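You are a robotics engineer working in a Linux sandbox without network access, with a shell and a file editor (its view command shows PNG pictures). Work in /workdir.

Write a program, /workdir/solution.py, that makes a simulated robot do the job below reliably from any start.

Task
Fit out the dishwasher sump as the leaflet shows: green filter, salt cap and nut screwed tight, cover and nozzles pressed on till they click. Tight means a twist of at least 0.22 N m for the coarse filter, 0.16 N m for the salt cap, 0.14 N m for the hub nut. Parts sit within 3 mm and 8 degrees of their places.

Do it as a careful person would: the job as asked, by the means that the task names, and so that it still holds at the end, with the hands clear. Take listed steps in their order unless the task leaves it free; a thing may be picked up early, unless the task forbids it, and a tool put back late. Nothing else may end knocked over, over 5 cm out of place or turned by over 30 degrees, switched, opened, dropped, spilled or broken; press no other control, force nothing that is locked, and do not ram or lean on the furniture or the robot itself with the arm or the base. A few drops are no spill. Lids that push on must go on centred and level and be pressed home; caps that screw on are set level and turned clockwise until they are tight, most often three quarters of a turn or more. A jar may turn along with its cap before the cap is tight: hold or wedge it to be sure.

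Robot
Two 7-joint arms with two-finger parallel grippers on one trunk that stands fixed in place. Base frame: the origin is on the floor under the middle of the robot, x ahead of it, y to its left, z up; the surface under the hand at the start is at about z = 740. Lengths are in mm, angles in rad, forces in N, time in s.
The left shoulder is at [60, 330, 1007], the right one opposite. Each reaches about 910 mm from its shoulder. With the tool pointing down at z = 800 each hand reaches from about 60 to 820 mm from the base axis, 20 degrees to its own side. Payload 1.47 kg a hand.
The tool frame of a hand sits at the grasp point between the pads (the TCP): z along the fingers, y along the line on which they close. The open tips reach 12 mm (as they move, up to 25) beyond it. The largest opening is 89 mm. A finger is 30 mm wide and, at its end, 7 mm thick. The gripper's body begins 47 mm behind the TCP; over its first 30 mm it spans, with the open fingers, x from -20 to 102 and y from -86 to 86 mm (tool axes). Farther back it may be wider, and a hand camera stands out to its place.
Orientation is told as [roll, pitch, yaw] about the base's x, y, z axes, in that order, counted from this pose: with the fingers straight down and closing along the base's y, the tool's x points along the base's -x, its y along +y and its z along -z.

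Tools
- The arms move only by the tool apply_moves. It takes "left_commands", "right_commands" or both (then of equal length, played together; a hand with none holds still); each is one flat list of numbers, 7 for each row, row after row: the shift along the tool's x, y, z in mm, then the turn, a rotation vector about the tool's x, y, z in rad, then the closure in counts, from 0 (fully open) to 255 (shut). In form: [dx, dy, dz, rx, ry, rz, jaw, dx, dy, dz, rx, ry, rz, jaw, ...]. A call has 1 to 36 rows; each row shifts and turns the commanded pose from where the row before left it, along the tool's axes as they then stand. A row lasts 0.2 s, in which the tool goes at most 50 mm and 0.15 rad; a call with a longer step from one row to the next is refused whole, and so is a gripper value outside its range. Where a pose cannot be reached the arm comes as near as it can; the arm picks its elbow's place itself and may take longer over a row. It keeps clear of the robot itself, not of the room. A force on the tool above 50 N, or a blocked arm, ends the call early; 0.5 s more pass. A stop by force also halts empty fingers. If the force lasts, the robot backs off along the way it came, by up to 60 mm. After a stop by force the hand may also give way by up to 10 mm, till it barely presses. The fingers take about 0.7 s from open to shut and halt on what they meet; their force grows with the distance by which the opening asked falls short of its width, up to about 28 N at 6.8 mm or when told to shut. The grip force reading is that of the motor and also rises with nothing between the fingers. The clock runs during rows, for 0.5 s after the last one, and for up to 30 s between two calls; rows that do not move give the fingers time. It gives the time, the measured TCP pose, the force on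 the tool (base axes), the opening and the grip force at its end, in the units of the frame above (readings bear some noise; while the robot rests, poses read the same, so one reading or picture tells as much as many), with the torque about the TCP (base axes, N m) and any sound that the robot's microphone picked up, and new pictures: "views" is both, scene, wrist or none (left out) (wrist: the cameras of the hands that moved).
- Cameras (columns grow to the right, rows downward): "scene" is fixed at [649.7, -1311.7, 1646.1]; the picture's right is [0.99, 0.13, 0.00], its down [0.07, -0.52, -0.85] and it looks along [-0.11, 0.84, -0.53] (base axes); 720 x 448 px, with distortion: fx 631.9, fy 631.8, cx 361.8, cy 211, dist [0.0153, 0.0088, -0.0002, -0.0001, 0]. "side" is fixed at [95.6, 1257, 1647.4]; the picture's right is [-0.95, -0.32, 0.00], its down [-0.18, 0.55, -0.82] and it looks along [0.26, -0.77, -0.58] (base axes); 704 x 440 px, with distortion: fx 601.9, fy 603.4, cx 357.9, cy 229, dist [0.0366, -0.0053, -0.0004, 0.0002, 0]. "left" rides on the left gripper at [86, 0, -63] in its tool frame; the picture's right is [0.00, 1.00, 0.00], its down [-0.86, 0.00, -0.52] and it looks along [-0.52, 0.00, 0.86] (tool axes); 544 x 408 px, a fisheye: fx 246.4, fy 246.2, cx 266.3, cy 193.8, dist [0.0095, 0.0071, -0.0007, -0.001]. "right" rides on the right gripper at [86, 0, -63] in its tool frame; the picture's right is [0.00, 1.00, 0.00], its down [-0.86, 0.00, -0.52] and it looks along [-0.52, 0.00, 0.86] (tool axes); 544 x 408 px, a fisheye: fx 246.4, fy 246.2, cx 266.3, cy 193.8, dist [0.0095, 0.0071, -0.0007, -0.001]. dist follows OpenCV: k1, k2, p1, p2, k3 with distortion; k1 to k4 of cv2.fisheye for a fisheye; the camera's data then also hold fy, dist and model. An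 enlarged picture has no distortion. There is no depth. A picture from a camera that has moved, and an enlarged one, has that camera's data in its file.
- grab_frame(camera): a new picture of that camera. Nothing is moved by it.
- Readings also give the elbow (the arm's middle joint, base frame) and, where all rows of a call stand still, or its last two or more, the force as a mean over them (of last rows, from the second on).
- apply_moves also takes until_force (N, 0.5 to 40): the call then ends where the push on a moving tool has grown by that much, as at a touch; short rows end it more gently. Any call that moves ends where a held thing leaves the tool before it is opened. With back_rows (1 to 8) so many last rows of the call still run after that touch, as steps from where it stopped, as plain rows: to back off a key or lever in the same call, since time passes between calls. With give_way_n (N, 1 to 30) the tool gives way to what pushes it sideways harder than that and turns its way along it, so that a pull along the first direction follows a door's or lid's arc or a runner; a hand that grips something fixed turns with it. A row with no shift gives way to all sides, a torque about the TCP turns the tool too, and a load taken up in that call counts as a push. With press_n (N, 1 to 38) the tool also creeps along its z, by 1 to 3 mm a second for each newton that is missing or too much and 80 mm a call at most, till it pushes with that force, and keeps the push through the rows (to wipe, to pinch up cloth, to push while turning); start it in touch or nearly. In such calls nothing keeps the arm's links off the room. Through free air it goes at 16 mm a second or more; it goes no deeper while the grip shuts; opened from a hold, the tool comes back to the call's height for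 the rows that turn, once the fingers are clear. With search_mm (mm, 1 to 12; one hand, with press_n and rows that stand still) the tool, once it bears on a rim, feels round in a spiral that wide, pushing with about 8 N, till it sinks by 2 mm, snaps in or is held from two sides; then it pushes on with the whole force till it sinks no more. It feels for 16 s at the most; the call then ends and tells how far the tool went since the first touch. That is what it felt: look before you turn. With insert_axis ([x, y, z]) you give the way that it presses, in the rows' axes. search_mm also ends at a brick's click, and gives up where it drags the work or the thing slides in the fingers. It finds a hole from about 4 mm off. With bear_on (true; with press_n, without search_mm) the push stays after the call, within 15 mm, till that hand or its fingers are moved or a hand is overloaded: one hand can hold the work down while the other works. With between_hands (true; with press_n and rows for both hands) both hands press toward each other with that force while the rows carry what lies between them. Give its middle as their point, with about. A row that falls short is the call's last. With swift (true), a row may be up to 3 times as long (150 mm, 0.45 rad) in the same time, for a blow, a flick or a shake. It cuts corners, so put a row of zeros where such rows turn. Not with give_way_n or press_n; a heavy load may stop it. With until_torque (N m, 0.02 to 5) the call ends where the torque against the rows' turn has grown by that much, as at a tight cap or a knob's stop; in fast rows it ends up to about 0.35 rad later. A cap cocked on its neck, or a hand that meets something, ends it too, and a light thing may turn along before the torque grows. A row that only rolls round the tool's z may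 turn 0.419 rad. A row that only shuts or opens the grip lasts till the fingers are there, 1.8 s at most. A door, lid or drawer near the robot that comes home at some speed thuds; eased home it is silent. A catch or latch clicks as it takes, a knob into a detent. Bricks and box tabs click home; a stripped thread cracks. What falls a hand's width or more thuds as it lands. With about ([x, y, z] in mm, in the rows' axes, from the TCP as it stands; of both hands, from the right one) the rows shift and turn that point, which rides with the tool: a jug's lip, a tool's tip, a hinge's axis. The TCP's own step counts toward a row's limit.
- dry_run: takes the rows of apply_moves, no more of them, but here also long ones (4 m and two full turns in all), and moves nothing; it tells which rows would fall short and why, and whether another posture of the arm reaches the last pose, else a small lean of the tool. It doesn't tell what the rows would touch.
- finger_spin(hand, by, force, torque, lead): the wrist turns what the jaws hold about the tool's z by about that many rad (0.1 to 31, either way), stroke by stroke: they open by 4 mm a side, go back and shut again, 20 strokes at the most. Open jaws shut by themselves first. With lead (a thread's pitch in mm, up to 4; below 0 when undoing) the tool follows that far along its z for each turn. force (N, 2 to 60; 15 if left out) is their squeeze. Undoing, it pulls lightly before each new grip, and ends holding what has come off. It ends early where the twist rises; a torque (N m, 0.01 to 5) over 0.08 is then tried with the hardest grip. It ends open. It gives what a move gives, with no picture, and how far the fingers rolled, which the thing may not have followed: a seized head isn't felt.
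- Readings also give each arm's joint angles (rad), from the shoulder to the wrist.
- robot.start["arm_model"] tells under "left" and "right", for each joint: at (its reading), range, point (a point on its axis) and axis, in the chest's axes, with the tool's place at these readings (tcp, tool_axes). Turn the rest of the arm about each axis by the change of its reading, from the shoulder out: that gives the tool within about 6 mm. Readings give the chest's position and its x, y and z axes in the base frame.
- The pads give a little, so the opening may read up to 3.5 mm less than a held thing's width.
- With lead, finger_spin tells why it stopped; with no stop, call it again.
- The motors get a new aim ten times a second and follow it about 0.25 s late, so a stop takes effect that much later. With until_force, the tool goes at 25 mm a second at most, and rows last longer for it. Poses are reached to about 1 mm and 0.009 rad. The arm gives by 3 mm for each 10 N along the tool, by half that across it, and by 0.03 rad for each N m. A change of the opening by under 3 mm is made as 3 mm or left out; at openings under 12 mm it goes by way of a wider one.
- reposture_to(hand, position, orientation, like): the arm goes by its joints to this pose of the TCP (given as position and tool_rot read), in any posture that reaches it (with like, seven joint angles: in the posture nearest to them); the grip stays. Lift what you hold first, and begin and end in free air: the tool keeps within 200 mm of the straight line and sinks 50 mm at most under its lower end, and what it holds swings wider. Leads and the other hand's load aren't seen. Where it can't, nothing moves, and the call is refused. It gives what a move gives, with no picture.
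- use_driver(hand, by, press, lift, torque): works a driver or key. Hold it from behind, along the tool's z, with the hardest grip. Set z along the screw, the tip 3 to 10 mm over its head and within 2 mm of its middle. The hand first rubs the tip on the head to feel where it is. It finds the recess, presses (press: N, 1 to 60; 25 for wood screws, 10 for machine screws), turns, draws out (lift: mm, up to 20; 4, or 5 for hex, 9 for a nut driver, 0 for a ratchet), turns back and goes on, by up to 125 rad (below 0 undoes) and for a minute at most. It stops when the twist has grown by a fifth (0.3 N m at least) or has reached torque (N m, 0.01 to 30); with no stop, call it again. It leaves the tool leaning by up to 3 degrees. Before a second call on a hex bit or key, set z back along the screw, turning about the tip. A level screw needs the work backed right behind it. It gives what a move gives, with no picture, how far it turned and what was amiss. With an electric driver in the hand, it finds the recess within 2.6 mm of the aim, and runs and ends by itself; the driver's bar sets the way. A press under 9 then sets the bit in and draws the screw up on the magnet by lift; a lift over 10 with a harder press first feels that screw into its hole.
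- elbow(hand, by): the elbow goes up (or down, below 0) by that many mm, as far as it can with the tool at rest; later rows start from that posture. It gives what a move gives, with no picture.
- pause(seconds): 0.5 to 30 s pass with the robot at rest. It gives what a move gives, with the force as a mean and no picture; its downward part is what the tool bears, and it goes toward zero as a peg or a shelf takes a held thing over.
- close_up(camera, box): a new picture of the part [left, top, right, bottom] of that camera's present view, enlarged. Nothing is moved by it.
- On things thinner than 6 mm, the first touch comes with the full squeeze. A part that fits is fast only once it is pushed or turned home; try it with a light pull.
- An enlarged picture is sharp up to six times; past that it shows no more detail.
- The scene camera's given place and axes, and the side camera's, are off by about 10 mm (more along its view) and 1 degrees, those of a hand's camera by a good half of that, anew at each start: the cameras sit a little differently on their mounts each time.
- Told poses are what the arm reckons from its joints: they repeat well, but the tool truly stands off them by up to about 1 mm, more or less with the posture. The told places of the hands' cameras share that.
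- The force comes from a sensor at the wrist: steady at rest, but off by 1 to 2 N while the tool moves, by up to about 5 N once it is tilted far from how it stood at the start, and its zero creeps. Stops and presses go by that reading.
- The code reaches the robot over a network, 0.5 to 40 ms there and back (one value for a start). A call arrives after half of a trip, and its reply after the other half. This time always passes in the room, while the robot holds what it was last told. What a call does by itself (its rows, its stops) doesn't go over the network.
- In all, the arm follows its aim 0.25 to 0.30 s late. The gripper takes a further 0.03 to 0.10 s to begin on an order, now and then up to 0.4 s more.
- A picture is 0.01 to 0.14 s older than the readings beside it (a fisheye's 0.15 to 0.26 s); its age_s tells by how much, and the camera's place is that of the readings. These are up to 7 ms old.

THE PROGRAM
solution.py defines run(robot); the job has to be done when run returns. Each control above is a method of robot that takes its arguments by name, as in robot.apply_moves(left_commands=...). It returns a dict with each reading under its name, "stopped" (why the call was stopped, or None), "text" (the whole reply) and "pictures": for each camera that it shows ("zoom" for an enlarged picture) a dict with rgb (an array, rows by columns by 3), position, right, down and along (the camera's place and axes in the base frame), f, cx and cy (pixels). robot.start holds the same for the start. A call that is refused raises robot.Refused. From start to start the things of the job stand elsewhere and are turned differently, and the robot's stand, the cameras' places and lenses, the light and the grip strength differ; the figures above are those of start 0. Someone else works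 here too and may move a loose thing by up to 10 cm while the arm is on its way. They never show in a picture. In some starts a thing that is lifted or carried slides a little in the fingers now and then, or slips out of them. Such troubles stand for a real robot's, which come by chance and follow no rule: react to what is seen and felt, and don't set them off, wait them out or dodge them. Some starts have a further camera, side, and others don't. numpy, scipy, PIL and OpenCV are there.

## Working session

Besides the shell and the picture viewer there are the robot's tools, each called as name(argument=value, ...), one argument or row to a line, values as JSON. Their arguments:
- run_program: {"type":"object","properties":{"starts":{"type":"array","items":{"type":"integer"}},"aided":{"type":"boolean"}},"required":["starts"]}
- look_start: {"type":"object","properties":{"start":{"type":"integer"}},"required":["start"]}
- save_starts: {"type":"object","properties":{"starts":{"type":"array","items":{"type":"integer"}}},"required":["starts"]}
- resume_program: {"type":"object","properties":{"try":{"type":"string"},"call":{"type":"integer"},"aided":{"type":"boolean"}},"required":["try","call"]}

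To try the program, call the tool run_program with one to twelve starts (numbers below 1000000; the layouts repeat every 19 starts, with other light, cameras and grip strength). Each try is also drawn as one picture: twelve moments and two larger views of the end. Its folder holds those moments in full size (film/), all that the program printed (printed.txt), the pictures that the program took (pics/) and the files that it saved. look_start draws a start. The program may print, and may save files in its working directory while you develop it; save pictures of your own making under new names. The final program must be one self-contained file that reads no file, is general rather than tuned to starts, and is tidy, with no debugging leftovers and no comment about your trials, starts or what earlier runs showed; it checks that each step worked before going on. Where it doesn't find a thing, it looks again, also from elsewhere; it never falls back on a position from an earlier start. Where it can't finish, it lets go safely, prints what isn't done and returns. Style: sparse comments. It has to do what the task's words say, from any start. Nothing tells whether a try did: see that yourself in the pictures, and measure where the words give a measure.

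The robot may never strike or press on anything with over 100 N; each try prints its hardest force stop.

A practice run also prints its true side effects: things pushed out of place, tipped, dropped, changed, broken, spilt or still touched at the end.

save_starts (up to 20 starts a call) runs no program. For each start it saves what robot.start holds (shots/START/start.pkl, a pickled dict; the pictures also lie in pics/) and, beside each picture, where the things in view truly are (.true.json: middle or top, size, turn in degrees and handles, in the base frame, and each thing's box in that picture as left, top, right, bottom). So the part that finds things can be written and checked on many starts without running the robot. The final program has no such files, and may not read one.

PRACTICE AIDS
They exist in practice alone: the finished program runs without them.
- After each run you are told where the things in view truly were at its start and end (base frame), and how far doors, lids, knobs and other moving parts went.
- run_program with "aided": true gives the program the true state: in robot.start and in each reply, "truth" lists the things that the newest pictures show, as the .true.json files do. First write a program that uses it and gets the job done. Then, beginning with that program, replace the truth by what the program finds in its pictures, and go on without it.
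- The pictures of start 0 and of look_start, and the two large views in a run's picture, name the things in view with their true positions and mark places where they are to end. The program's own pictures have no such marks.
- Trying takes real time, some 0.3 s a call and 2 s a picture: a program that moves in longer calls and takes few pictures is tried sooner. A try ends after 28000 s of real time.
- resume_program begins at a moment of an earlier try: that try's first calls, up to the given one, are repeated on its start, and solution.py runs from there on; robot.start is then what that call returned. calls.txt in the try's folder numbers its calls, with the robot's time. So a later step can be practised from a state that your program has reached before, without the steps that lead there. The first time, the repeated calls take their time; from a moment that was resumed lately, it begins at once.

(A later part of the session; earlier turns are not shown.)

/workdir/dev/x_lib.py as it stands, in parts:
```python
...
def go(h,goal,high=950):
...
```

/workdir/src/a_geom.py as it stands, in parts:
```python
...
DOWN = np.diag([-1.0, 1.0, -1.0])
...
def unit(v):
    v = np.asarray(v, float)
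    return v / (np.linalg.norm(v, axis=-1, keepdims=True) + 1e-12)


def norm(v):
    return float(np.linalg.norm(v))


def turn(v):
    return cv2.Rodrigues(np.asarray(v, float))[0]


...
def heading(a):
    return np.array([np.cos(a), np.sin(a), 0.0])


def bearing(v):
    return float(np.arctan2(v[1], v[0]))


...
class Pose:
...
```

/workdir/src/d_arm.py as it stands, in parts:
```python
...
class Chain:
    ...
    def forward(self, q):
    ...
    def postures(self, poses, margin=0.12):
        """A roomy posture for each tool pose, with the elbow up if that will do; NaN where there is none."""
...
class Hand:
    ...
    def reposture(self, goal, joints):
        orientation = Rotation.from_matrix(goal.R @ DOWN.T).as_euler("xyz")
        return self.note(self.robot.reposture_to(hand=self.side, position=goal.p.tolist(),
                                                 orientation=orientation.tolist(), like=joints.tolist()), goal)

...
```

```bash
cd /workdir && cat src/c_vision.py src/d_arm.py
```

```text
# ---------------------------------------------------------------- fitting shapes to pictures

class View:
    """An enlarged hand-camera picture; `blinds` are the (shape, pose) of things that may stand in its way."""

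    def __init__(self, picture, tool, lens, blinds):
        self.tool, self.lens, self.blinds = tool, lens, blinds
        self.f, self.centre = picture["f"], np.array([picture["cx"], picture["cy"]])
        self.rgb = np.ascontiguousarray(picture["rgb"])
        self.size = np.array(self.rgb.shape[1::-1])
        self.blurred = {}

    @property
    def camera(self):
        return self.tool @ self.lens.mount

    def project(self, points):
        q = self.camera.local(points)
        return self.f * q[..., :2] / np.maximum(q[..., 2:], 1.0) + self.centre

    def rays(self, pixels):
        q = (np.asarray(pixels, float) - self.centre) / self.f
        return unit(np.concatenate([q, np.ones_like(q[..., :1])], -1) @ self.camera.R.T)

    def at_height(self, pixels, z):
        rays, eye = self.rays(pixels), self.camera.p
        return eye + rays * (z - eye[2]) / np.minimum(rays[..., 2:], -1e-3)

    def shows(self, points):
        pixels = self.project(points)
        seen = (pixels > 4).all(1) & (pixels < self.size - 5).all(1)
        for shape, pose in self.blinds:
            if seen.any():
                seen[seen] = ~shape.hides(pose.local(points[seen]), pose.local(self.camera.p))
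        return seen

    def edges(self, shape, pose):
        points, tangents = shape.edges(pose.local(self.camera.p))
        seen = self.shows(pose(points))
        return points[seen], tangents[seen]

    def sample(self, pixels, stride):
        if stride not in self.blurred:
            tones = 16 * np.sqrt(self.rgb.astype(np.float32) + 8)
            self.blurred[stride] = cv2.GaussianBlur(tones, (0, 0), 0.75 * stride)
        return cv2.remap(self.blurred[stride], pixels.astype(np.float32), None, cv2.INTER_LINEAR,
                         borderMode=cv2.BORDER_REPLICATE)

    def match(self, points, tangents, spread):
        """For each edge point: the way to the likeliest edge in the picture, in mm, and how sure that is."""
        camera = self.camera
        q, t = camera.local(points), tangents @ camera.R
        flat = q[:, :2] / q[:, 2:]
        along = unit(t[:, :2] - flat * t[:, 2:])
        across = along[:, ::-1] * [1, -1]
        slope = np.c_[across, -(across * flat).sum(1)] * self.f / q[:, 2:]
        scale = np.linalg.norm(slope, axis=1)
        span = 2.5 * spread * scale.mean()
        stride = 1 if span < 14 else 2 if span < 36 else 4
        steps = np.arange(-int(max(4, span / stride)) - 2, int(max(4, span / stride)) + 3) * stride
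        line = (self.f * flat + self.centre)[:, None] + steps[:, None] * across[:, None]
        profile = sum(self.sample(line + k * stride * along[:, None], stride) for k in (-2, 0, 2)) / 3
        rise = np.linalg.norm(profile[:, 2:] - profile[:, :-2], axis=2) / 2
        before, here, after = rise[:, :-2], rise[:, 1:-1], rise[:, 2:]
        finer = np.clip(0.5 * (before - after) / np.minimum(before - 2 * here + after, -1e-6), -0.5, 0.5)
        offsets = (steps[2:-2] + stride * finer) / scale[:, None]
        belief = ((here >= before) & (here > after)) * here ** 2 / (here ** 2 + 16) * np.exp(-(offsets / spread) ** 2 / 2)
        best = np.arange(len(points)), belief.argmax(1)
        return offsets[best], belief[best], (slope / scale[:, None]) @ camera.R.T


def doubt(shift, twist, axes=np.eye(3)):
    """The information in a pose that is known to within these mm and rad along the given axes."""
    both = np.kron(np.eye(2), axes)
    return both @ np.diag(1 / np.r_[np.broadcast_to(shift, 3), np.broadcast_to(twist, 3)] ** 2) @ both.T


def fit(shape, pose, views, spreads, known=None, guess=None, lens=None):
    """Moves a shape onto its edges in the views, and with `lens` the camera's mount too: (pose, agreement)."""
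    known, guess = doubt(30, 0.6) if known is None else known, guess or pose
    drawn, agreement = None, 0.0
    for spread in spreads:
        centre = pose(shape.centre)
        if drawn is None or norm(centre - drawn(shape.centre)) > 3 or norm(turn_of(pose.R @ drawn.R.T)) > 0.04:
            drawn, edges = pose, [view.edges(shape, pose) for view in views]
        H, b = np.eye(12), np.zeros(12)
        H[:6, :6] = known
        b[:6] = known @ np.r_[guess(shape.centre) - centre, turn_of(guess.R @ pose.R.T)]
        if lens:
            back = lens.mount.inv() @ lens.told
            H[6:, 6:] = doubt(6, 0.012)
            b[6:] = H[6:, 6:] @ np.r_[back.p, turn_of(back.R)]
        beliefs = []
        for view, (points, tangents) in zip(views, edges):
            if len(points) < 8:
                continue
            points = pose(points)
            offsets, belief, normals = view.match(points, tangents @ pose.R.T, spread)
            J = np.c_[normals, np.cross(points - centre, normals), np.zeros((len(points), 6))]
            if lens:
                inner = normals @ view.camera.R
                J[:, 6:] = -np.c_[inner, np.cross(view.camera.local(points), inner)]
            weights = belief * min(1, 60 / len(points)) / (0.4 * spread) ** 2
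            H += J.T @ (J * weights[:, None])
            b += J.T @ (weights * offsets)
            beliefs.append(belief)
        if not beliefs:
            return pose, 0.0
        step = np.linalg.solve(H, b)
        pose = pose.turned(turn(step[3:6]), centre) + step[:3]
        if lens:
            lens.mount = lens.mount @ Pose(step[6:9], turn(step[9:]))
        agreement = float(np.concatenate(beliefs).mean())
    return pose, agreement


# ---------------------------------------------------------------- arms, grippers and their cameras

OPEN, PAD = 88.7, 15.0


class Setback(Exception):
    """A step that went wrong and may be tried again."""


def reach(width):
    """How far the fingertips stand beyond the TCP."""
    return float(np.interp(width, [0, 8, 19, 33, 47, 61, 75, OPEN], [24, 24.6, 25, 24.6, 23.1, 20.4, 17.1, 12]))


def gripper_boxes(width):
    """(low corner, high corner) of the boxes that make up a gripper, fingers first, in the tool frame."""
    tip, inner = reach(width), width / 2
    knuckle = float(np.interp(width, [0, 18, 47, OPEN], [54, 62, 75, 88]))
    side = [((-PAD, inner, tip - 12), (PAD, inner + 7, tip)),
            ((-PAD, inner, tip - 46), (PAD, inner + 13, tip - 12)),
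            ((-PAD, inner + 3, tip - 62), (PAD, inner + 30, tip - 42)),
            ((-9, inner + 3, tip - 100), (9, knuckle, tip - 52))]
    fingers = [box for (x0, y0, z0), (x1, y1, z1) in side
               for box in (((x0, y0, z0), (x1, y1, z1)), ((x0, -y1, z0), (x1, -y0, z1)))]
    return np.array(fingers + [((-22, -53, -75), (29, 53, -44)), ((-38, -53, -160), (38, 53, -75)),
                               ((-59, -30, -120), (-30, 30, -78)), ((70, -18, -100), (112, 18, -45)),
                               ((30, -12, -132), (90, 12, -90))], float)


def finger_shape(width, margin=1.5):
    return Shape([block((low + high)[:2] / 2, (high - low)[:2] + 2 * margin, low[2], high[2] + margin)
                  for low, high in gripper_boxes(width)[:10]], step=50)


class Chain:
    """An arm's kinematics, for many postures at a time."""

    def __init__(self, model, chest):
        self.at, (self.low, self.high) = np.array(model["at"]), np.array(model["range"]).T
        self.axes, self.points = unit(np.array(model["axis"]) @ chest.R.T), chest(model["point"])
        self.tool = chest @ Pose(model["tcp"], Rotation.from_matrix(np.array(model["tool_axes"]).T).as_matrix())
        self.sense = np.sign(self.axes[0, 2])
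        self.crosses = [np.cross(np.eye(3), axis) for axis in self.axes]

    def forward(self, q):
        R, t = np.tile(np.eye(3), (len(q), 1, 1)), np.zeros((len(q), 3))
        points, axes = np.zeros((2, len(q), 7, 3))
        turns = (q - self.at)[:, :, None, None]
        for i, K in enumerate(self.crosses):
            points[:, i], axes[:, i] = R @ self.points[i] + t, R @ self.axes[i]
            R = R @ (np.eye(3) + np.sin(turns[:, i]) * K + (1 - np.cos(turns[:, i])) * (K @ K))
            t = points[:, i] - R @ self.points[i]
        return R @ self.tool.p + t, R @ self.tool.R, points, axes

    def solve(self, places, turns, q, swivel=0.05):
        """Postures near q for these tool poses; NaN where there is none."""
        q, live = np.array(q, float), np.arange(len(q))
        ease = np.array([1, 1, swivel, 1, 1, 1, 1])
        for _ in range(24):
            p, R, points, axes = self.forward(q[live])
            error = np.c_[(places[live] - p) / 300, Rotation.from_matrix(turns[live] @ R.transpose(0, 2, 1)).as_rotvec()]
            J = np.concatenate([np.cross(axes, p[:, None] - points) / 300, axes], 2) * ease[:, None]
            step = (J @ np.linalg.solve(J.transpose(0, 2, 1) @ J + 1e-4 * np.eye(6), error[..., None]))[..., 0] * ease
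            q[live] += step / np.maximum(1, np.abs(step).max(1, keepdims=True) / 0.5)
            live = live[np.abs(error).max(1) > 2e-3]
            if not len(live):
                break
        q[live] = np.nan
        return q

    def slack(self, q):
        """The least room to a joint limit, a stretched elbow or a straight wrist, in rad."""
        room = np.minimum(q - self.low, self.high - q).min(1)
        return np.nan_to_num(np.min([room, q[:, 3] - 0.62, q[:, 5]], 0), nan=-1)

    def postures(self, poses, margin=0.12):
        """A roomy posture for each tool pose, with the elbow up if that will do; NaN where there is none."""
        places, turns = np.array([pose.p for pose in poses]), np.array([pose.R for pose in poses])
        wrists = places - 230 * turns[:, :, 2] - self.points[0]
        found, best = np.full((len(poses), 7), np.nan), np.full(len(poses), margin)
        for swivel, roll in itertools.product((0.0, 0.5, -0.5, 1.0, -1.0), (0.0, 1.7, -1.7)):
            todo = np.flatnonzero((best < 0.3) & (np.linalg.norm(wrists, axis=1) < 730))
            if not len(todo):
                break
            q = np.tile([0, 0.6, swivel, 1.9, roll, 1.2, 0], (len(todo), 1))
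            q[:, 0] = self.sense * np.arctan2(wrists[todo, 1], wrists[todo, 0]) - swivel
            M = self.forward(q)[1].transpose(0, 2, 1) @ turns[todo]
            q[:, 6] = self.sense * np.arctan2(M[:, 1, 0] - M[:, 0, 1], M[:, 0, 0] + M[:, 1, 1])
            q = wrap(self.solve(places[todo], turns[todo], q))
            slack = self.slack(q)
            better = slack > best[todo] + 0.1 * abs(swivel)
            found[todo[better]], best[todo[better]] = q[better], slack[better]
        return found


class Lens:
    """Where a hand's camera is told to sit, and where it was found to sit."""

    def __init__(self, picture, tool):
        self.told = Pose((86.0, 0.0, -63.4), tool.R.T @ axes_of(picture))
        self.mount = self.told
        self.f, self.centre = picture["f"], np.array([picture["cx"], picture["cy"]])
        self.size = np.array(picture["rgb"].shape[1::-1])

    def box(self, points):
        """The part of the fisheye picture that holds these points of the tool frame."""
        q = self.mount.local(points)
        pixels = self.centre + self.f * unit(q[:, :2]) * np.arctan2(np.hypot(q[:, 0], q[:, 1]), q[:, 2])[:, None]
        middle = (pixels.min(0) + pixels.max(0)) / 2
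        half = np.clip(np.ptp(pixels, axis=0).max() / 2, 42, 165)
        middle = np.clip(middle, half, self.size - 1 - half)
        return [int(v) for v in (*(middle - half), *(middle + half))]


def axes_of(picture):
    return Rotation.from_matrix(np.c_[picture["right"], picture["down"], picture["along"]]).as_matrix()


class Hand:
    def __init__(self, robot, side, readings):
        self.robot, self.side, self.readings = robot, side, readings
        chest = Pose(readings["chest position"], np.array(readings["chest axes"]).T)
        self.chain = Chain(robot.start["arm_model"][side], chest)
        self.lens = Lens(robot.start["pictures"][side], self.pose)
        self.aim, self.jaw = self.pose, 0

    def reading(self, name):
        return np.array(self.readings[f"{self.side}_{name}"], float)

    @property
    def pose(self):
        return Pose(self.reading("position"), Rotation.from_euler("xyz", self.reading("tool_rot")).as_matrix() @ DOWN)

    @property
    def width(self):
        return float(self.reading("gripper_width"))

    @property
    def joints(self):
        return self.reading("joint angles")

    def note(self, reply, aim=None):
        self.readings.update(reply)
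        now = self.pose
        kept = aim and not reply["stopped"] and norm(aim.p - now.p) < 4 and norm(turn_of(aim.R @ now.R.T)) < 0.04
        self.aim = aim if kept else now
        return reply

    def play(self, path, **options):
        """Runs the tool through these poses, one row each."""
        for first in range(0, len(path), 36):
            poses, rows = path[first:first + 36], []
            for before, after in zip([self.aim] + poses, poses):
                rows += [*before.local(after.p), *turn_of(before.R.T @ after.R), self.jaw]
            reply = self.robot.apply_moves(**{f"{self.side}_commands": [float(v) for v in rows]}, **options)
            self.note(reply, None if "press_n" in options else poses[-1])
            if reply["stopped"] or norm(self.aim.p - poses[-1].p) > 1e-6:
                break
        return reply

    def move(self, goal, pace=45.0, **options):
        return self.play(line(self.aim, goal, pace), **options)

    def set_jaws(self, width):
        self.jaw = int(np.clip(round((OPEN - width) / 0.349), 0, 255))
        return self.play([self.aim])

    def rest(self, seconds=0.6):
        return self.note(self.robot.pause(seconds=seconds), self.aim)

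    def reposture(self, goal, joints):
        orientation = Rotation.from_matrix(goal.R @ DOWN.T).as_euler("xyz")
        return self.note(self.robot.reposture_to(hand=self.side, position=goal.p.tolist(),
                                                 orientation=orientation.tolist(), like=joints.tolist()), goal)

    def look(self, centre, radius, blinds=()):
        """An enlarged picture of a ball in the room."""
        ball = centre + radius * np.r_[np.eye(3), -np.eye(3)] @ (self.pose @ self.lens.mount).R.T
        picture = self.robot.close_up(camera=self.side, box=self.lens.box(self.pose.local(ball)))["pictures"]["zoom"]
        tool = Pose(self.pose.p, axes_of(picture) @ self.lens.told.R.T)
        return View(picture, tool, self.lens, [(finger_shape(self.width), tool), *blinds])


def line(start, goal, pace):
    twist = turn_of(start.R.T @ goal.R)
    n = max(1, int(np.ceil(max(norm(goal.p - start.p) / pace, norm(twist) / 0.14))))
    return [Pose(start.p + (goal.p - start.p) * k / n, start.R @ turn(twist * k / n)) for k in range(1, n + 1)]
```

```bash
cd /workdir && cat dev/x_lib.py dev/x_res.py dev/x2.py; cat build.sh py
```

```text
# ---- experiment helpers
import pickle, os, time
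np.set_printoptions(precision=2, suppress=True, linewidth=200)
NSHOT=[0]
def draw(view, items, name):
    im=view.rgb[:,:,::-1].copy()
    for shape,pose in items:
        P,_=view.edges(shape,pose)
        for u in view.project(pose(P)): cv2.circle(im,tuple(int(x) for x in u*16),12,(255,0,255),-1,cv2.LINE_AA,4)
    NSHOT[0]+=1
    cv2.imwrite('o_%03d_%s.png'%(NSHOT[0],name.replace(' ','_')),im)
def tell(tag,h,r):
    t=r['text']; extra=[l for l in t.split('\n') if not any(l.startswith(k) for k in ('time','left_','right_','chest','left joints','right joints'))]
    print('  ',tag,'t',r['time'],'p',h.pose.p,'F',h.reading('ft_force'),'T',h.reading('torque'),'w',h.width,'|',' / '.join(extra)[:400])
def ps(p): return '%s ax %s yaw %.1f'%(p.p,np.degrees(p.axis[:2]),np.degrees(p.yaw))
def tool_down(yaw,tilt=0): return turn(yaw*Z)@turn(tilt*Y)@DOWN
def go(h,goal,high=950):
    q=h.chain.postures([goal])[0]
    if np.isnan(q[0]): print('NO IK',goal.p); return False
    if h.aim.p[2]<high-1: h.move(Pose([*h.aim.p[:2],high],h.aim.R))
    up=Pose([*goal.p[:2],max(high,goal.p[2])],goal.R)
    q=h.chain.solve(up.p[None],up.R[None],q[None])[0]
    h.reposture(up,q)
    if up.p[2]>goal.p[2]: h.move(goal)
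    return True
def gaze(h,point,dist,yaw,tilt,off=0.1):
    R=tool_down(yaw,tilt); a=R@turn(-off*Y)@h.lens.told.axis
    return Pose(point-a*dist-R@h.lens.told.p,R)
def calibrate(h,sump):
    s=1 if h.side=='left' else -1; views=[]
    c=sump([0,0,70])
    for yaw,tilt,d in ((0.2,0.25,330),(0.3,-0.3,300),(1.3,-0.2,300),(1.5,0.5,260),(2.9,0.3,280),(2.6,0.0,260)):
        if go(h,gaze(h,c,d,s*yaw,tilt),930):
            h.rest(); views.append(h.look(c,150))
            if len(views)==1: sump,_=fit(SUMP,sump,views,(8,6,4,3,2,1.5,1),doubt((30,30,5),(.02,.02,.2)))
    sump,a=fit(SUMP,sump,views,(4,3,3,2,2,1.5,1,.7,.5,.4,.4),doubt((30,30,5),(.003,.003,.2)),Pose(sump.p,turn(sump.yaw*Z)),lens=h.lens)
    m=h.lens.told.inv()@h.lens.mount
    print(h.side,'sump',ps(sump),'agree %.2f'%a,'mount',m.p,np.degrees(turn_of(m.R)))
    for v in views:
        p,a=fit(SUMP,sump,[v],(.7,.5,.4,.4)); print('    ',p.p-sump.p,np.degrees(turn_of(p.R@sump.R.T)),round(a,2))
    draw(views[0],[(SUMP,sump)],'sump')
    return sump
FINE=(1.5,1,.7,.5,.4,.3,.3)
def locate(h,name,pose,yaw,dyaw):
    sh=SHAPES[name]; c=pose(sh.centre); views=[]
    top=pose(sh.points)[:,2].max()
    for y,z in ((yaw+dyaw,110),(yaw,55)):
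        z+=max(0,sh.radius-45)
        go(h,Pose([*c[:2],top+z],tool_down(y)),max(880,top+z)); h.rest(); views.append(h.look(c,sh.radius+14))
    best=max((fit(sh,pose.turned(turn(t),c),views,(3,2,2)+FINE) for t in [0*X]+[.2*heading(k*TAU/4) for k in range(4)]),key=lambda r:r[1])
    print(name,'at',ps(best[0]),'agree %.2f'%best[1])
    draw(views[1],[(sh,best[0])],name)
    return best[0]
def pick(h,name,pose,grasp,width,squeeze=0):
    sh=SHAPES[name]
    h.set_jaws(width+14)
    h.move(grasp+grasp.axis*-25)
    r=h.move(grasp,4,until_force=8)
    if r['stopped']: tell('descend',h,r)
    r=h.set_jaws(squeeze); tell('closed',h,r)
    held=h.pose.inv()@pose
    r=h.move(h.aim+70*Z,25); h.rest()
    return inhand(h,name,held)
def inhand(h,name,held):
    sh=SHAPES[name]; v=h.look((h.pose@held)(sh.centre),sh.radius+5)
    p,a=fit(sh,v.tool@held,[v],FINE,doubt((1,.5,1),(.02,.04,.04),v.tool.R))
    new=v.tool.inv()@p
    print('   in hand',new(sh.centre),'moved',new(sh.centre)-held(sh.centre),np.degrees(turn_of(new.R@held.R.T)),'agree %.2f'%a,'w',h.width,'F',h.reading('ft_force'))
    draw(v,[(sh,p)],name+'_held')
    return new
def grasp_on(pose,point,yaw,width,depth=0,x=0,upright=False):
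    R=(np.eye(3) if upright else swing(Z,pose.axis))@tool_down(yaw)
    return Pose(pose(point)+R@[-x,0,depth-reach(width)],R)
def seat_tool(held,seat,yaw=None):
    g=seat@held.inv()
    if yaw is not None:
        g=g.turned(turn(wrap(yaw-bearing(g.R[:,1])+np.pi/2)*Z),seat.p)
    return g

def setup(robot):
    rd=pickle.load(open('/workdir/shots/0/start.pkl','rb')); st=dict(rd); rd.update(robot.start); robot.start=st
    cur=dict(rd); rd.update(st)
    L,R=Hand(robot,'left',rd),Hand(robot,'right',rd); rd.update(cur); L.aim=L.pose; R.aim=R.pose
    return L,R
def spin(h,a,step=0.15,**kw):
    n=int(np.ceil(abs(a)/step)); return h.play([h.aim.spun(a*k/n) for k in range(1,n+1)],**kw)

def helix(h,a,step=0.15,lead=3.0,**kw):
    n=int(np.ceil(abs(a)/step)); return h.play([h.aim.spun(a*k/n)+-lead*a*k/n/TAU*Z for k in range(1,n+1)],**kw)
def loadcal(h,f):
    a,b,c,d=pickle.load(open(f,'rb')); h.lens.mount=Pose(c,d); return Pose(a,b)
def leave(L,sump,name,width,held):
    p=L.pose@held
    L.set_jaws(min(OPEN,width+12)); L.move(L.aim+70*Z); L.set_jaws(OPEN); L.rest()
    sh=SHAPES[name]; v=L.look(p(sh.centre),sh.radius+20,[(SUMP,sump)])
    p,a=fit(sh,p,[v],FINE); print('   seated',ps(sump.inv()@p),round(a,2)); draw(v,[(sh,p)],name+'_seated')
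def put(L,name,held,seat,entry,pyaw=None,press=10):
    goal=seat_tool(held,seat,pyaw)
    go(L,goal+(entry+20)*Z); L.rest()
    held=inhand(L,name,held); goal=seat_tool(held,seat,pyaw)
    L.move(goal+(entry+3)*Z,10)
    r=L.move(goal+-3*Z,3,until_force=8); tell('down',L,r); print('    off',L.pose.p-goal.p)
    if press:
        r=L.play([L.aim]*5,press_n=press); tell('press',L,r); print('    off',L.pose.p-goal.p)
    return goal,held
def screw(L,wide,limit,stroke=np.pi,sense=1):
    tot=0
    for s in range(7):
        L.set_jaws(wide); r=spin(L,-stroke,0.4); r=L.set_jaws(0); tell('shut',L,r)
        for k in range(3):
            j=L.joints[6]; a0=L.pose
            r=helix(L,stroke/3,0.15,until_torque=limit); tot+=turn_of(a0.R.T@L.pose.R)[2]; tell('turn %.1f'%tot,L,r)
            if r['stopped']:
                for j in range(5):
                    r=helix(L,0.03,0.015,0); tell('more',L,r)
                return
def get_nozzle(h,c,yaw,th=np.radians(10)):
    ax=heading(np.radians(yaw-90)); pose=Pose(np.array(c)-11*ax,swing(Z,ax)); ty=bearing(-ax); ty=wrap(ty+2.4)-2.4
    pose=locate(h,'nozzle',pose,ty,1.5 if ty<-2 else -1.5)
    ax=unit(pose.axis*[1,1,0]); R=tool_down(bearing(-ax))@turn(-th*Y)
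    N=pose([0,0,13.5]); b=(9-1.2-26.7*np.sin(th))/np.cos(th)
    g=Pose(N+R@[11.7,0,b-reach(18)],R)
    h.set_jaws(30); h.move(g+25*Z); r=h.move(g,3,until_force=8); tell('descend',h,r); r=h.set_jaws(0); tell('closed',h,r)
    held=h.pose.inv()@pose; h.move(h.aim+60*Z,25); h.rest()
    return inhand(h,'nozzle',held)
def side_shot(robot,P,name,cam='scene',half=70):
    pic=robot.start['pictures'][cam]; d=P-pic['position']; u=pic['f']*np.array([d@pic['right'],d@pic['down']])/(d@pic['along'])+[pic['cx'],pic['cy']]
    z=robot.close_up(camera=cam,box=[int(u[0]-half),int(max(0,u[1]-half*.62)),int(u[0]+half),int(u[1]+half*.62)])['pictures']['zoom']
    NSHOT[0]+=1; cv2.imwrite('o_%03d_%s.png'%(NSHOT[0],name),z['rgb'][::-1,::-1,::-1])
def run(robot):
    L,R=setup(robot); L=R; R.jaw=134
    sump=loadcal(R,'/workdir/runs/013_start0/cal_right.pkl'); L.set_jaws(OPEN)
    held=get_nozzle(L,(494,-160,757),-167,np.radians(4))
    arm=sump@Pose((*TOWER,105)); seat=arm@Pose((135,0,7))
    goal=seat@held.inv(); goal=goal.turned(turn((-0.1-bearing(goal.axis))*Z),seat.p)
    print(goal.R, L.chain.postures([goal]))
    go(L,goal+35*Z,960); L.rest(); tell('hover',L,L.readings); print(L.joints)
    held=inhand(L,'nozzle',held)
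    v=L.look(seat.p,60); a,s=fit(SHAPES['spray arm'],arm,[v],FINE,doubt(1,.01)); print('arm',ps(sump.inv()@a),s); draw(v,[(SHAPES['spray arm'],a)],'arm')
    side_shot(robot,goal.p-100*goal.axis,'scene'); side_shot(robot,goal.p-100*goal.axis,'side','side')
    goal=seat@held.inv(); goal=goal.turned(turn((-0.1-bearing(goal.axis))*Z),seat.p)
    L.move(goal+12*Z,10)
    for k in range(14):
        r=L.move(L.aim+-1.25*Z); tell('step',L,r); print('      ',L.pose.p-goal.p)
    L.move(goal); L.set_jaws(28); L.move(L.aim+35*Z); L.rest()
    v=L.look(seat.p,30); p,s=fit(SHAPES['nozzle'],seat,[v],FINE); print('noz',ps(arm.inv()@p),s); draw(v,[(SHAPES['nozzle'],p)],'noz')
#!/bin/sh
# usage: build.sh files...  -> solution.py
cd /workdir && cat "$@" > solution.py && python3 -m py_compile solution.py && wc -l solution.py
#!/bin/bash
PYTHONPATH=$PYTHONPATH:/workdir/dev:/workdir OMP_NUM_THREADS=1 OPENBLAS_NUM_THREADS=1 exec python3 "$@"
```

```bash
cd /workdir && ls start0/pics shots/0 shots/0/pics runs/017_start0 runs/019_start0 && cat runs/017_start0/printed.txt | head -80; cat runs/019_start0/printed.txt | head -40
```

```text
runs/017_start0:
calls.txt
film
film.png
o_001_nozzle.png
o_002_nozzle_held.png
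o_003_nozzle_held.png
o_004_arm.png
o_005_scene.png
o_006_side.png
o_007_noz.png
pics
printed.txt
solution.py

runs/019_start0:
calls.txt
film
film.png
o_001_nozzle.png
o_002_nozzle_held.png
pics
printed.txt
solution.py

shots/0:
pics
start.pkl

shots/0/pics:
000_left.json
000_left.png
000_left.true.json
000_right.json
000_right.png
000_right.true.json
000_scene.json
000_scene.png
000_scene.true.json
000_side.json
000_side.png
000_side.true.json

start0/pics:
000_left.json
000_left.png
000_right.json
000_right.png
000_scene.json
000_scene.png
000_side.json
000_side.png
nozzle at [433.26 -62.06 748.84] ax [55.76 13.19] yaw -78.2 agree 0.76
   descend t 601.1 p [461.9 -55.8 773.6] F [-1.2 -1.8  1.2] T [ 0.12 -0.06  0.01] w 29.9 | stopped in row 9 (right hand): the force on the tool changed by as much as was asked; the commanded pose now lies on the row's line, as far along as the tool got
   closed t 602.1 p [461.2 -55.2 774.4] F [-0.6 -0.6  2.3] T [ 0.01  0.   -0.03] w 15.6 | 
   in hand [-13.42   0.19  28.37] moved [-0.33 -0.15  0.07] [-0.    0.06 -0.11] agree 0.78 w 15.1 F [-0.2 -0.3  0. ]
[[ 0.16  0.29  0.94]
 [ 0.05 -0.96  0.29]
 [ 0.99 -0.   -0.17]] [[nan nan nan nan nan nan nan]]
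   hover t 611.9 p [551.4 -32.  916.3] F [-0.8 -0.6  0.1] T [0.01 0.02 0.03] w 15.1 | 
[ 0.58  0.19  0.07  2.42 -2.69  0.91  2.9 ]
   in hand [-12.98   0.21  28.28] moved [ 0.44  0.02 -0.09] [-0.    0.01 -0.03] agree 0.76 w 15.1 F [-0.8 -0.6  0.1]
arm [ -0.37  48.29 104.48] ax [-0.37 -0.43] yaw 0.3 0.091106033929773
   step t 614.1 p [551.6 -32.  891.8] F [-0.7 -0.5  0. ] T [0.02 0.   0.01] w 15.1 | 
       [-0.2  -0.18 10.69]
   step t 614.9 p [551.8 -31.9 890.7] F [-0.9 -0.5  0.1] T [0.01 0.01 0.  ] w 15.1 | 
       [ 0.   -0.08  9.59]
   step t 615.6 p [551.6 -31.9 889.3] F [-0.7 -0.5  0. ] T [0.01 0.01 0.01] w 15.1 | 
       [-0.2  -0.08  8.19]
   step t 616.4 p [551.7 -32.  887.8] F [-0.8 -0.6  0.1] T [0.01 0.02 0.01] w 15.1 | 
       [-0.1  -0.18  6.69]
   step t 617.2 p [551.6 -31.9 886.5] F [-0.6 -0.6  0.1] T [0.01 0.04 0.03] w 15.1 | 
       [-0.2  -0.08  5.39]
   step t 617.9 p [551.5 -31.9 885.6] F [-0.7 -0.5  0.2] T [0.01 0.04 0.01] w 15.1 | 
       [-0.3  -0.08  4.49]
   step t 618.7 p [551.6 -32.  884.4] F [-0.6 -0.5  0. ] T [0.01 0.02 0.02] w 15.1 | 
       [-0.2  -0.18  3.29]
   step t 619.4 p [551.5 -31.9 883.1] F [-0.7 -0.5  0. ] T [0.01 0.02 0.02] w 15.1 | 
       [-0.3  -0.08  1.99]
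   step t 620.2 p [551.6 -32.  882.2] F [-0.6 -0.6  0.1] T [0.01 0.02 0.03] w 15.1 | 
       [-0.2  -0.18  1.09]
   step t 621.0 p [551.6 -31.9 880.8] F [-0.6 -0.7  0.1] T [0.01 0.02 0.04] w 15.1 | 
       [-0.2  -0.08 -0.31]
   step t 621.7 p [551.7 -32.1 879.8] F [-0.8 -0.7  0.1] T [0.01 0.   0.03] w 15.1 | 
       [-0.1  -0.28 -1.31]
   step t 622.5 p [551.6 -32.3 878.3] F [-0.6 -0.6  0.2] T [0.02 0.02 0.02] w 15.1 | 
       [-0.2  -0.48 -2.81]
   step t 623.2 p [551.6 -32.1 877.4] F [-0.6 -0.7  0.4] T [ 0.03 -0.01  0.03] w 15.1 | 
       [-0.2  -0.28 -3.71]
   step t 624.0 p [551.9 -32.1 876. ] F [-0.9 -0.9  1.6] T [ 0.02 -0.02  0.01] w 15.1 | 
       [ 0.1  -0.28 -5.11]
noz [132.48  -1.85  14.37] ax [14.58 -4.18] yaw 0.8 0.1167871380162249
nozzle at [ 496.75 -170.02  757.05] ax [-13.11  55.78] yaw 13.2 agree 0.77
   descend t 602.4 p [ 490.8 -144.6  774.9] F [-0.1 -0.4  0.1] T [ 0.06 -0.01 -0.02] w 30.4 | 
   closed t 603.5 p [ 490.8 -144.5  774.9] F [-0.3 -0.5  0.2] T [ 0.07 -0.04 -0.02] w 17.7 | 
   in hand [-13.82   0.26  17.49] moved [ 0.1   0.36 -1.39] [ 0.   -0.03  0.01] agree 0.77 w 17.7 F [-0.3 -0.3  0.1]
[[ 0.07 -0.1   0.99]
 [-0.   -1.   -0.1 ]
 [ 1.    0.   -0.07]] [[ 0.39  0.53  0.5   2.24 -2.22  1.45  2.66]]
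Traceback (most recent call last):
  File "solution.py", line 695, in run
    go(L,goal+35*Z,960); L.rest(); tell('hover',L,L.readings); print(L.joints)
    ~~^^^^^^^^^^^^^^^^^
  File "solution.py", line 581, in go
    h.reposture(up,q)
    ~~~~~~~~~~~^^^^^^
  File "solution.py", line 543, in reposture
    return self.note(self.robot.reposture_to(hand=self.side, position=goal.p.tolist(),
                     ~~~~~~~~~~~~~~~~~~~~~~~^^^^^^^^^^^^^^^^^^^^^^^^^^^^^^^^^^^^^^^^^^
Refused: it found no way there; nothing moved
```

View /workdir/start0/pics/000_scene.png

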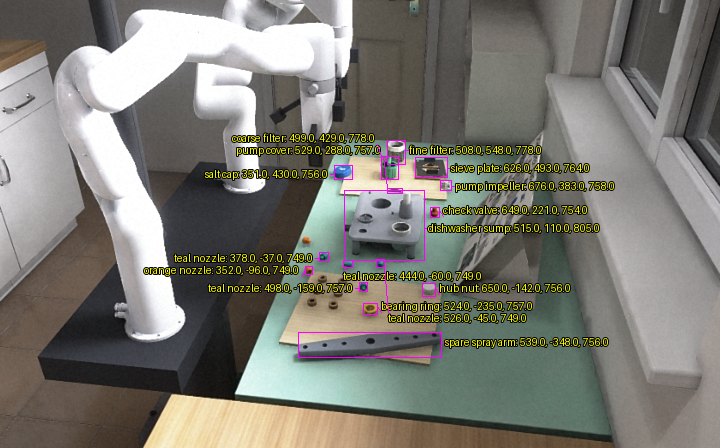

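```bash
cd /workdir && tail -12 runs/019_start0/calls.txt | cut -c1-260; cat > /tmp/t1.py <<'E'
import pickle
for f in ('a_geom','b_parts','c_vision','d_arm'): exec(open('/workdir/src/%s.py'%f).read())
np.set_printoptions(precision=2, suppress=True, linewidth=200)
st=pickle.load(open('/workdir/shots/0/start.pkl','rb'))
class Rb: start=st
R=Hand(Rb,'right',dict(st))
print(st['arm_model']['right'])
ax=heading(np.radians(103.2))
def tool_down(yaw,tilt=0): return turn(yaw*Z)@turn(tilt*Y)@DOWN
P=Pose((490.8,-144.5,960),tool_down(bearing(-ax))@turn(-0.07*Y))
q0=R.chain.postures([P])[0]; print(q0)
for q1 in ([0.39,0.53,0.5,2.24,-2.22,1.45,2.66],[0.58,0.19,0.07,2.42,-2.69,0.91,2.9]):
    q=np.linspace(q0,q1,11); p=R.chain.forward(q)[0]; print(p.T)
E
./py /tmp/t1.py
```

```text
457 594.7 s reposture_to
458 595.8 s apply_moves
459 597.0 s pause
460 597.0 s close_up
461 598.5 s apply_moves
462 600.0 s apply_moves
463 602.4 s apply_moves
464 603.5 s apply_moves
465 604.7 s apply_moves
466 605.8 s pause
467 605.9 s close_up
468 607.1 s apply_moves
{'at': [0.65467, -0.20001, 0.02583, 2.00591, 0.00419, 1.3357, -2.46179], 'range': [[-3.05433, 3.05433], [-2.02458, 2.05949], [-3.05433, 3.05433], [-0.05236, 3.15905], [-3.05433, 3.05433], [-1.65806, 3.10669], [-3.05433, 3.05433]], 'point': [[60.0, -330.0, 0.0], [60.0, -330.0, 0.0], [13.8, -365.5, 287.2], [53.8, -333.1, 297.6], [326.8, -112.3, 293.2], [326.8, -112.3, 293.2], [386.1, -64.7, 196.2]], 'axis': [[0.0, 0.0, 1.0], [-0.6089, 0.7933, 0.0], [-0.1577, -0.121, 0.98], [-0.6287, 0.7776, -0.0051], [0.757, 0.6105, -0.2329], [-0.628, 0.7782, -0.0011], [0.0008, -0.0008, -1.0]], 'slides': [False, False, False, False, False, False, False], 'tcp': [386.2, -64.8, 46.4], 'tool_axes': [[-1.0, 0.0008, -0.0008], [0.0008, 1.0, -0.0008], [0.0008, -0.0008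, -1.0]]}
[ 0.44  0.02 -0.    2.04 -0.08  1.1  -1.33]
[[ 490.8   487.35  489.99  498.65  512.33  529.18  546.64  561.7   571.2   572.19  562.24]
 [-144.5  -168.15 -189.28 -204.55 -211.13 -206.98 -190.95 -162.98 -124.    -75.96  -21.63]
 [ 960.    932.74  914.38  903.36  897.73  895.39  894.43  893.34  891.25  887.97  884.06]]
[[ 490.8   503.13  519.74  539.04  558.83  576.54  589.5   595.21  591.63  577.43  552.11]
 [-144.5  -178.72 -204.37 -218.88 -220.84 -210.08 -187.67 -155.76 -117.44  -76.33  -36.29]
 [ 960.    946.28  941.66  943.36  948.34  953.6   956.47  954.86  947.41  933.59  913.66]]
```

```bash
cd /workdir && cat > dev/x3.py <<'E'
def flat_tool(b,dip=0.07): return turn(b*Z)@turn((-np.pi/2+dip)*Y)@DOWN
def run(robot):
    rd=dict(robot.start); L,R=Hand(robot,'left',rd),Hand(robot,'right',rd)
    go(L,Pose((250,520,1050),tool_down(1.2)))
    rng=np.random.default_rng(1); n=0; log=[]
    while n<44:
        p=np.array([rng.uniform(330,620),rng.uniform(-250,150),rng.uniform(1000,1040)])
        G=Pose(p,tool_down(rng.uniform(-3.14,3.14)) if n%2==0 else flat_tool(rng.uniform(-0.8,2.4)))
        q=R.chain.postures([G])[0]
        if np.isnan(q[0]): continue
        n+=1; q0=R.joints; P=R.chain.forward(np.linspace(q0,q,21))[0]
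        d=unit(P[-1]-P[0]); dev=np.linalg.norm((P-P[0])-np.outer((P-P[0])@d,d),axis=1).max()
        try: t0=rd['time']; r=R.reposture(G,q); res='ok %.1fs err %s'%(r['time']-t0,R.joints-q)
        except robot.Refused as e: res='REFUSED '+str(e)
        print(n,q0,q,'sink %.0f dev %.0f'%(min(P[0,2],P[-1,2])-P[:,2].min(),dev),res)
E
./build.sh src/a_geom.py src/b_parts.py src/c_vision.py src/d_arm.py dev/x_lib.py dev/x3.py; ./py -c "
exec(open('solution.py').read()); print(flat_tool(0.3))"
```

```text
651 solution.py
[[-0.07 -0.3   0.95]
 [-0.02  0.96  0.29]
 [-1.    0.   -0.07]]
```

run_program(
  starts=[0],
)

```text
start 0: the program ran to its end; ended at 146 s after 45 calls; force stops 0; side effects: none; picture: runs/020_start0/film.png
truly, at the start (base frame, mm): dishwasher sump middle [515.0, 110.0, 805.0], turned -90.0 degrees; pump impeller middle [676.0, 383.0, 758.0], turned 147.0 degrees; check valve middle [649.0, 221.0, 754.0], turned 51.0 degrees; sieve plate middle [626.0, 493.0, 764.0], turned -82.0 degrees; fine filter middle [508.0, 548.0, 778.0], turned -13.0 degrees; bearing ring middle [524.0, -235.0, 757.0], turned -94.0 degrees; spare spray arm middle [539.0, -348.0, 756.0], turned 16.0 degrees; pump cover middle [529.0, 288.0, 757.0], turned 19.0 degrees; coarse filter middle [499.0, 429.0, 778.0], turned -89.0 degrees; salt cap middle [351.0, 430.0, 756.0], turned 144.0 degrees; hub nut middle [650.0, -142.0, 756.0], turned -112.0 degrees; orange nozzle middle [352.0, -96.0, 749.0], turned 29.0 degrees; teal nozzle middle [444.0, -60.0, 749.0], turned 103.0 degrees; teal nozzle middle [526.0, -45.0, 749.0], turned -3.0 degrees; teal nozzle middle [498.0, -159.0, 757.0], turned -150.0 degrees; teal nozzle middle [378.0, -37.0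, 749.0], turned 153.0 degrees
truly, at the end (base frame, mm): dishwasher sump middle [515.0, 110.0, 805.0], turned -90.0 degrees; pump impeller middle [676.0, 383.0, 758.0], turned 147.0 degrees; check valve middle [649.0, 221.0, 754.0], turned 51.0 degrees; sieve plate middle [626.0, 493.0, 764.0], turned -82.0 degrees; fine filter middle [508.0, 548.0, 778.0], turned -13.0 degrees; bearing ring middle [524.0, -235.0, 757.0], turned -94.0 degrees; spare spray arm middle [539.0, -348.0, 756.0], turned 16.0 degrees; pump cover middle [529.0, 288.0, 757.0], turned 19.0 degrees; coarse filter middle [499.0, 429.0, 778.0], turned -89.0 degrees; salt cap middle [351.0, 430.0, 756.0], turned 144.0 degrees; hub nut middle [650.0, -142.0, 756.0], turned -112.0 degrees; orange nozzle middle [352.0, -96.0, 749.0], turned 29.0 degrees; teal nozzle middle [444.0, -60.0, 749.0], turned 103.0 degrees; teal nozzle middle [526.0, -45.0, 749.0], turned -3.0 degrees; teal nozzle middle [498.0, -159.0, 757.0], turned -150.0 degrees; teal nozzle middle [378.0, -37.0, 749.0], turned 153.0 degrees
.52 -0.05  0.    1.99  0.    1.2  -0.76] sink 11 dev 98 ok 3.4s err [ 0.12 -0.   -0.12  0.   -0.01 -0.    0.01]
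30 [ 0.64 -0.06 -0.12  2.   -0.01  1.2  -0.75] [ 0.11 -0.51 -0.01  2.91  2.01  1.1   0.66] sink 20 dev 82 ok 3.0s err [ 0.01 -0.   -0.01  0.    0.   -0.01 -0.  ]
31 [ 0.12 -0.52 -0.02  2.91  2.02  1.1   0.66] [ 0.79  0.59  0.    1.05  0.    1.5  -2.35] sink 0 dev 66 ok 4.4s err [-0.04  0.    0.07 -0.01 -0.04  0.    0.02]
32 [ 0.75  0.59  0.07  1.05 -0.04  1.5  -2.34] [ 1.42 -0.02 -0.    2.47 -1.36  1.66 -0.67] sink 28 dev 38 ok 2.6s err [-0.14 -0.    0.14  0.    0.   -0.01 -0.01]
33 [ 1.28 -0.02  0.14  2.48 -1.35  1.65 -0.68] [0.76 0.34 0.   1.48 0.   1.33 2.21] sink 49 dev 50 ok 4.0s err [ 0.02 -0.   -0.02 -0.    0.   -0.   -0.  ]
34 [ 0.77  0.34 -0.02  1.48  0.01  1.33  2.21] [ 0.24 -0.56 -0.    2.81  2.73  0.65  0.32] sink 0 dev 98 ok 3.8s err [-0.02  0.    0.02  0.    0.    0.    0.  ]
35 [ 0.22 -0.56  0.02  2.81  2.73  0.65  0.32] [0.87 0.25 0.   1.62 0.   1.27 2.54] sink 0 dev 89 ok 3.8s err [ 0.01  0.   -0.01 -0.    0.01  0.   -0.01]
36 [ 0.88  0.25 -0.01  1.62  0.01  1.28  2.53] [-0.02  0.07  0.    2.36  1.26  1.74  0.67] sink 54 dev 63 ok 2.8s err [ 0.1  -0.   -0.1   0.    0.    0.01  0.  ]
37 [ 0.07  0.07 -0.1   2.36  1.26  1.74  0.68] [ 1.23  0.52 -0.5   1.24  0.24  1.45  2.68] sink 42 dev 50 ok 3.0s err [-0.01  0.    0.01 -0.    0.    0.   -0.  ]
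38 [ 1.22  0.52 -0.49  1.23  0.24  1.45  2.68] [-0.04  0.57  0.    1.64  1.06  2.06  0.79] sink 60 dev 64 ok 2.9s err [-0.01 -0.01  0.01  0.01 -0.   -0.   -0.  ]
39 [-0.05  0.56  0.01  1.64  1.06  2.05  0.78] [ 0.97  0.35  0.    1.4   0.    1.39 -1.29] sink 52 dev 60 ok 3.1s err [-0.04  0.    0.05 -0.01 -0.02  0.    0.01]
40 [ 0.92  0.36  0.05  1.4  -0.02  1.39 -1.28] [ 0.29 -0.2   0.    2.62  2.45  0.89  0.44] sink 0 dev 42 ok 3.5s err [ 0.02 -0.   -0.02 -0.    0.   -0.01 -0.  ]
41 [ 0.31 -0.21 -0.02  2.62  2.45  0.88  0.44] [ 0.79 -0.3   0.    2.14  0.    1.3  -1.  ] sink 0 dev 97 ok 3.5s err [-0.02 -0.    0.02  0.    0.01 -0.   -0.01]
42 [ 0.77 -0.3   0.02  2.14  0.01  1.3  -1.01] [0.03 0.7  0.   1.45 1.22 1.93 0.9 ] sink 9 dev 44 ok 2.9s err [-0.    0.    0.   -0.01 -0.01 -0.    0.01]
43 [0.03 0.7  0.01 1.45 1.22 1.93 0.91] [ 0.63 -0.47  0.    2.28  0.    1.33 -1.02] sink 0 dev 53 ok 2.9s err [-0.01 -0.    0.01  0.    0.01 -0.   -0.01]
44 [ 0.62 -0.48  0.01  2.28  0.01  1.33 -1.02] [0.28 0.17 0.   2.17 1.99 1.07 0.72] sink 8 dev 110 ok 3.0s err [ 0.08  0.   -0.08  0.    0.01  0.01  0.  ]
```

```bash
cd /workdir && grep -c ok runs/020_start0/printed.txt; grep REFUSED runs/020_start0/printed.txt | cut -c1-200; awk '{for(i=1;i<=NF;i++) if($i=="sink") print $(i+1), $(i+3), $(i+4)}' runs/020_start0/printed.txt | sort -n | tail -12; tail -5 runs/018_start0/printed.txt | cut -c1-200; head -8 runs/018_start0/printed.txt
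```

```text
44
37 41 ok
42 50 ok
43 34 ok
45 58 ok
48 51 ok
48 60 ok
49 50 ok
49 55 ok
50 61 ok
52 60 ok
54 63 ok
60 64 ok
           ~~~~~~~~~~~~^^
Refused: it found no way there; nothing moved
nozzle at [ 496.96 -169.98  757.53] ax [-13.32  55.72] yaw 13.5 agree 0.75
   descend t 600.6 p [ 490.7 -144.2  774.5] F [-0.4 -0.3  0.2] T [ 0.05 -0.05 -0.02] w 30.4 | 
   closed t 601.7 p [ 490.7 -144.2  774.6] F [-0.3 -0.3  0. ] T [ 0.03 -0.05 -0.02] w 17.7 | 
   in hand [-14.27   0.24  16.61] moved [ 0.06  0.16 -1.51] [-0.    0.1  -0.08] agree 0.76 w 17.7 F [-0.3 -0.3 -0.1]
[[ 0.06  0.3   0.95]
 [ 0.02 -0.96  0.29]
 [ 1.   -0.   -0.07]] [[ 0.72  0.86 -0.    2.24  0.42 -1.47 -0.01]]
Traceback (most recent call last):
```

```bash
cd /workdir && sed -i 's/^def flat_tool.*/def flat_tool(b,dip=0.07): return turn(b*Z)@turn((-np.pi\/2+dip)*Y)@DOWN@turn(np.pi*Z)/' dev/x3.py && sed -i 's/n<44/n<70/; s/rng.uniform(1000,1040)/rng.uniform(930,1000)/; s/rng.uniform(330,620)/rng.uniform(330,560)/' dev/x3.py && python3 - <<'E'
s=open('/workdir/dev/x3.py').read()
s=s.replace("print(n,q0,q,","open('log.txt','a').write(' '.join(str(x) for x in (n,q0,q,G.p.round(),round(bearing(G.axis),2),")
s=s.replace("dev),res)","dev),res))+'\\n')")
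open('/workdir/dev/x3.py','w').write(s)
E
./build.sh src/a_geom.py src/b_parts.py src/c_vision.py src/d_arm.py dev/x_lib.py dev/x3.py
```

```text
651 solution.py
```

run_program(
  starts=[0],
)

```text
start 0: the program ran to its end; ended at 287 s after 71 calls; force stops 0; side effects: none; picture: runs/021_start0/film.png
truly, at the start (base frame, mm): dishwasher sump middle [515.0, 110.0, 805.0], turned -90.0 degrees; pump impeller middle [676.0, 383.0, 758.0], turned 147.0 degrees; check valve middle [649.0, 221.0, 754.0], turned 51.0 degrees; sieve plate middle [626.0, 493.0, 764.0], turned -82.0 degrees; fine filter middle [508.0, 548.0, 778.0], turned -13.0 degrees; bearing ring middle [524.0, -235.0, 757.0], turned -94.0 degrees; spare spray arm middle [539.0, -348.0, 756.0], turned 16.0 degrees; pump cover middle [529.0, 288.0, 757.0], turned 19.0 degrees; coarse filter middle [499.0, 429.0, 778.0], turned -89.0 degrees; salt cap middle [351.0, 430.0, 756.0], turned 144.0 degrees; hub nut middle [650.0, -142.0, 756.0], turned -112.0 degrees; orange nozzle middle [352.0, -96.0, 749.0], turned 29.0 degrees; teal nozzle middle [444.0, -60.0, 749.0], turned 103.0 degrees; teal nozzle middle [526.0, -45.0, 749.0], turned -3.0 degrees; teal nozzle middle [498.0, -159.0, 757.0], turned -150.0 degrees; teal nozzle middle [378.0, -37.0, 749.0], turned 153.0 degrees
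truly, at the end (base frame, mm): dishwasher sump middle [515.0, 110.0, 805.0], turned -90.0 degrees; pump impeller middle [676.0, 383.0, 758.0], turned 147.0 degrees; check valve middle [649.0, 221.0, 754.0], turned 51.0 degrees; sieve plate middle [626.0, 493.0, 764.0], turned -82.0 degrees; fine filter middle [508.0, 548.0, 778.0], turned -13.0 degrees; bearing ring middle [524.0, -235.0, 757.0], turned -94.0 degrees; spare spray arm middle [539.0, -348.0, 756.0], turned 16.0 degrees; pump cover middle [529.0, 288.0, 757.0], turned 19.0 degrees; coarse filter middle [499.0, 429.0, 778.0], turned -89.0 degrees; salt cap middle [351.0, 430.0, 756.0], turned 144.0 degrees; hub nut middle [650.0, -142.0, 756.0], turned -112.0 degrees; orange nozzle middle [352.0, -96.0, 749.0], turned 29.0 degrees; teal nozzle middle [444.0, -60.0, 749.0], turned 103.0 degrees; teal nozzle middle [526.0, -45.0, 749.0], turned -3.0 degrees; teal nozzle middle [498.0, -159.0, 757.0], turned -150.0 degrees; teal nozzle middle [378.0, -37.0, 749.0], turned 153.0 degrees
```

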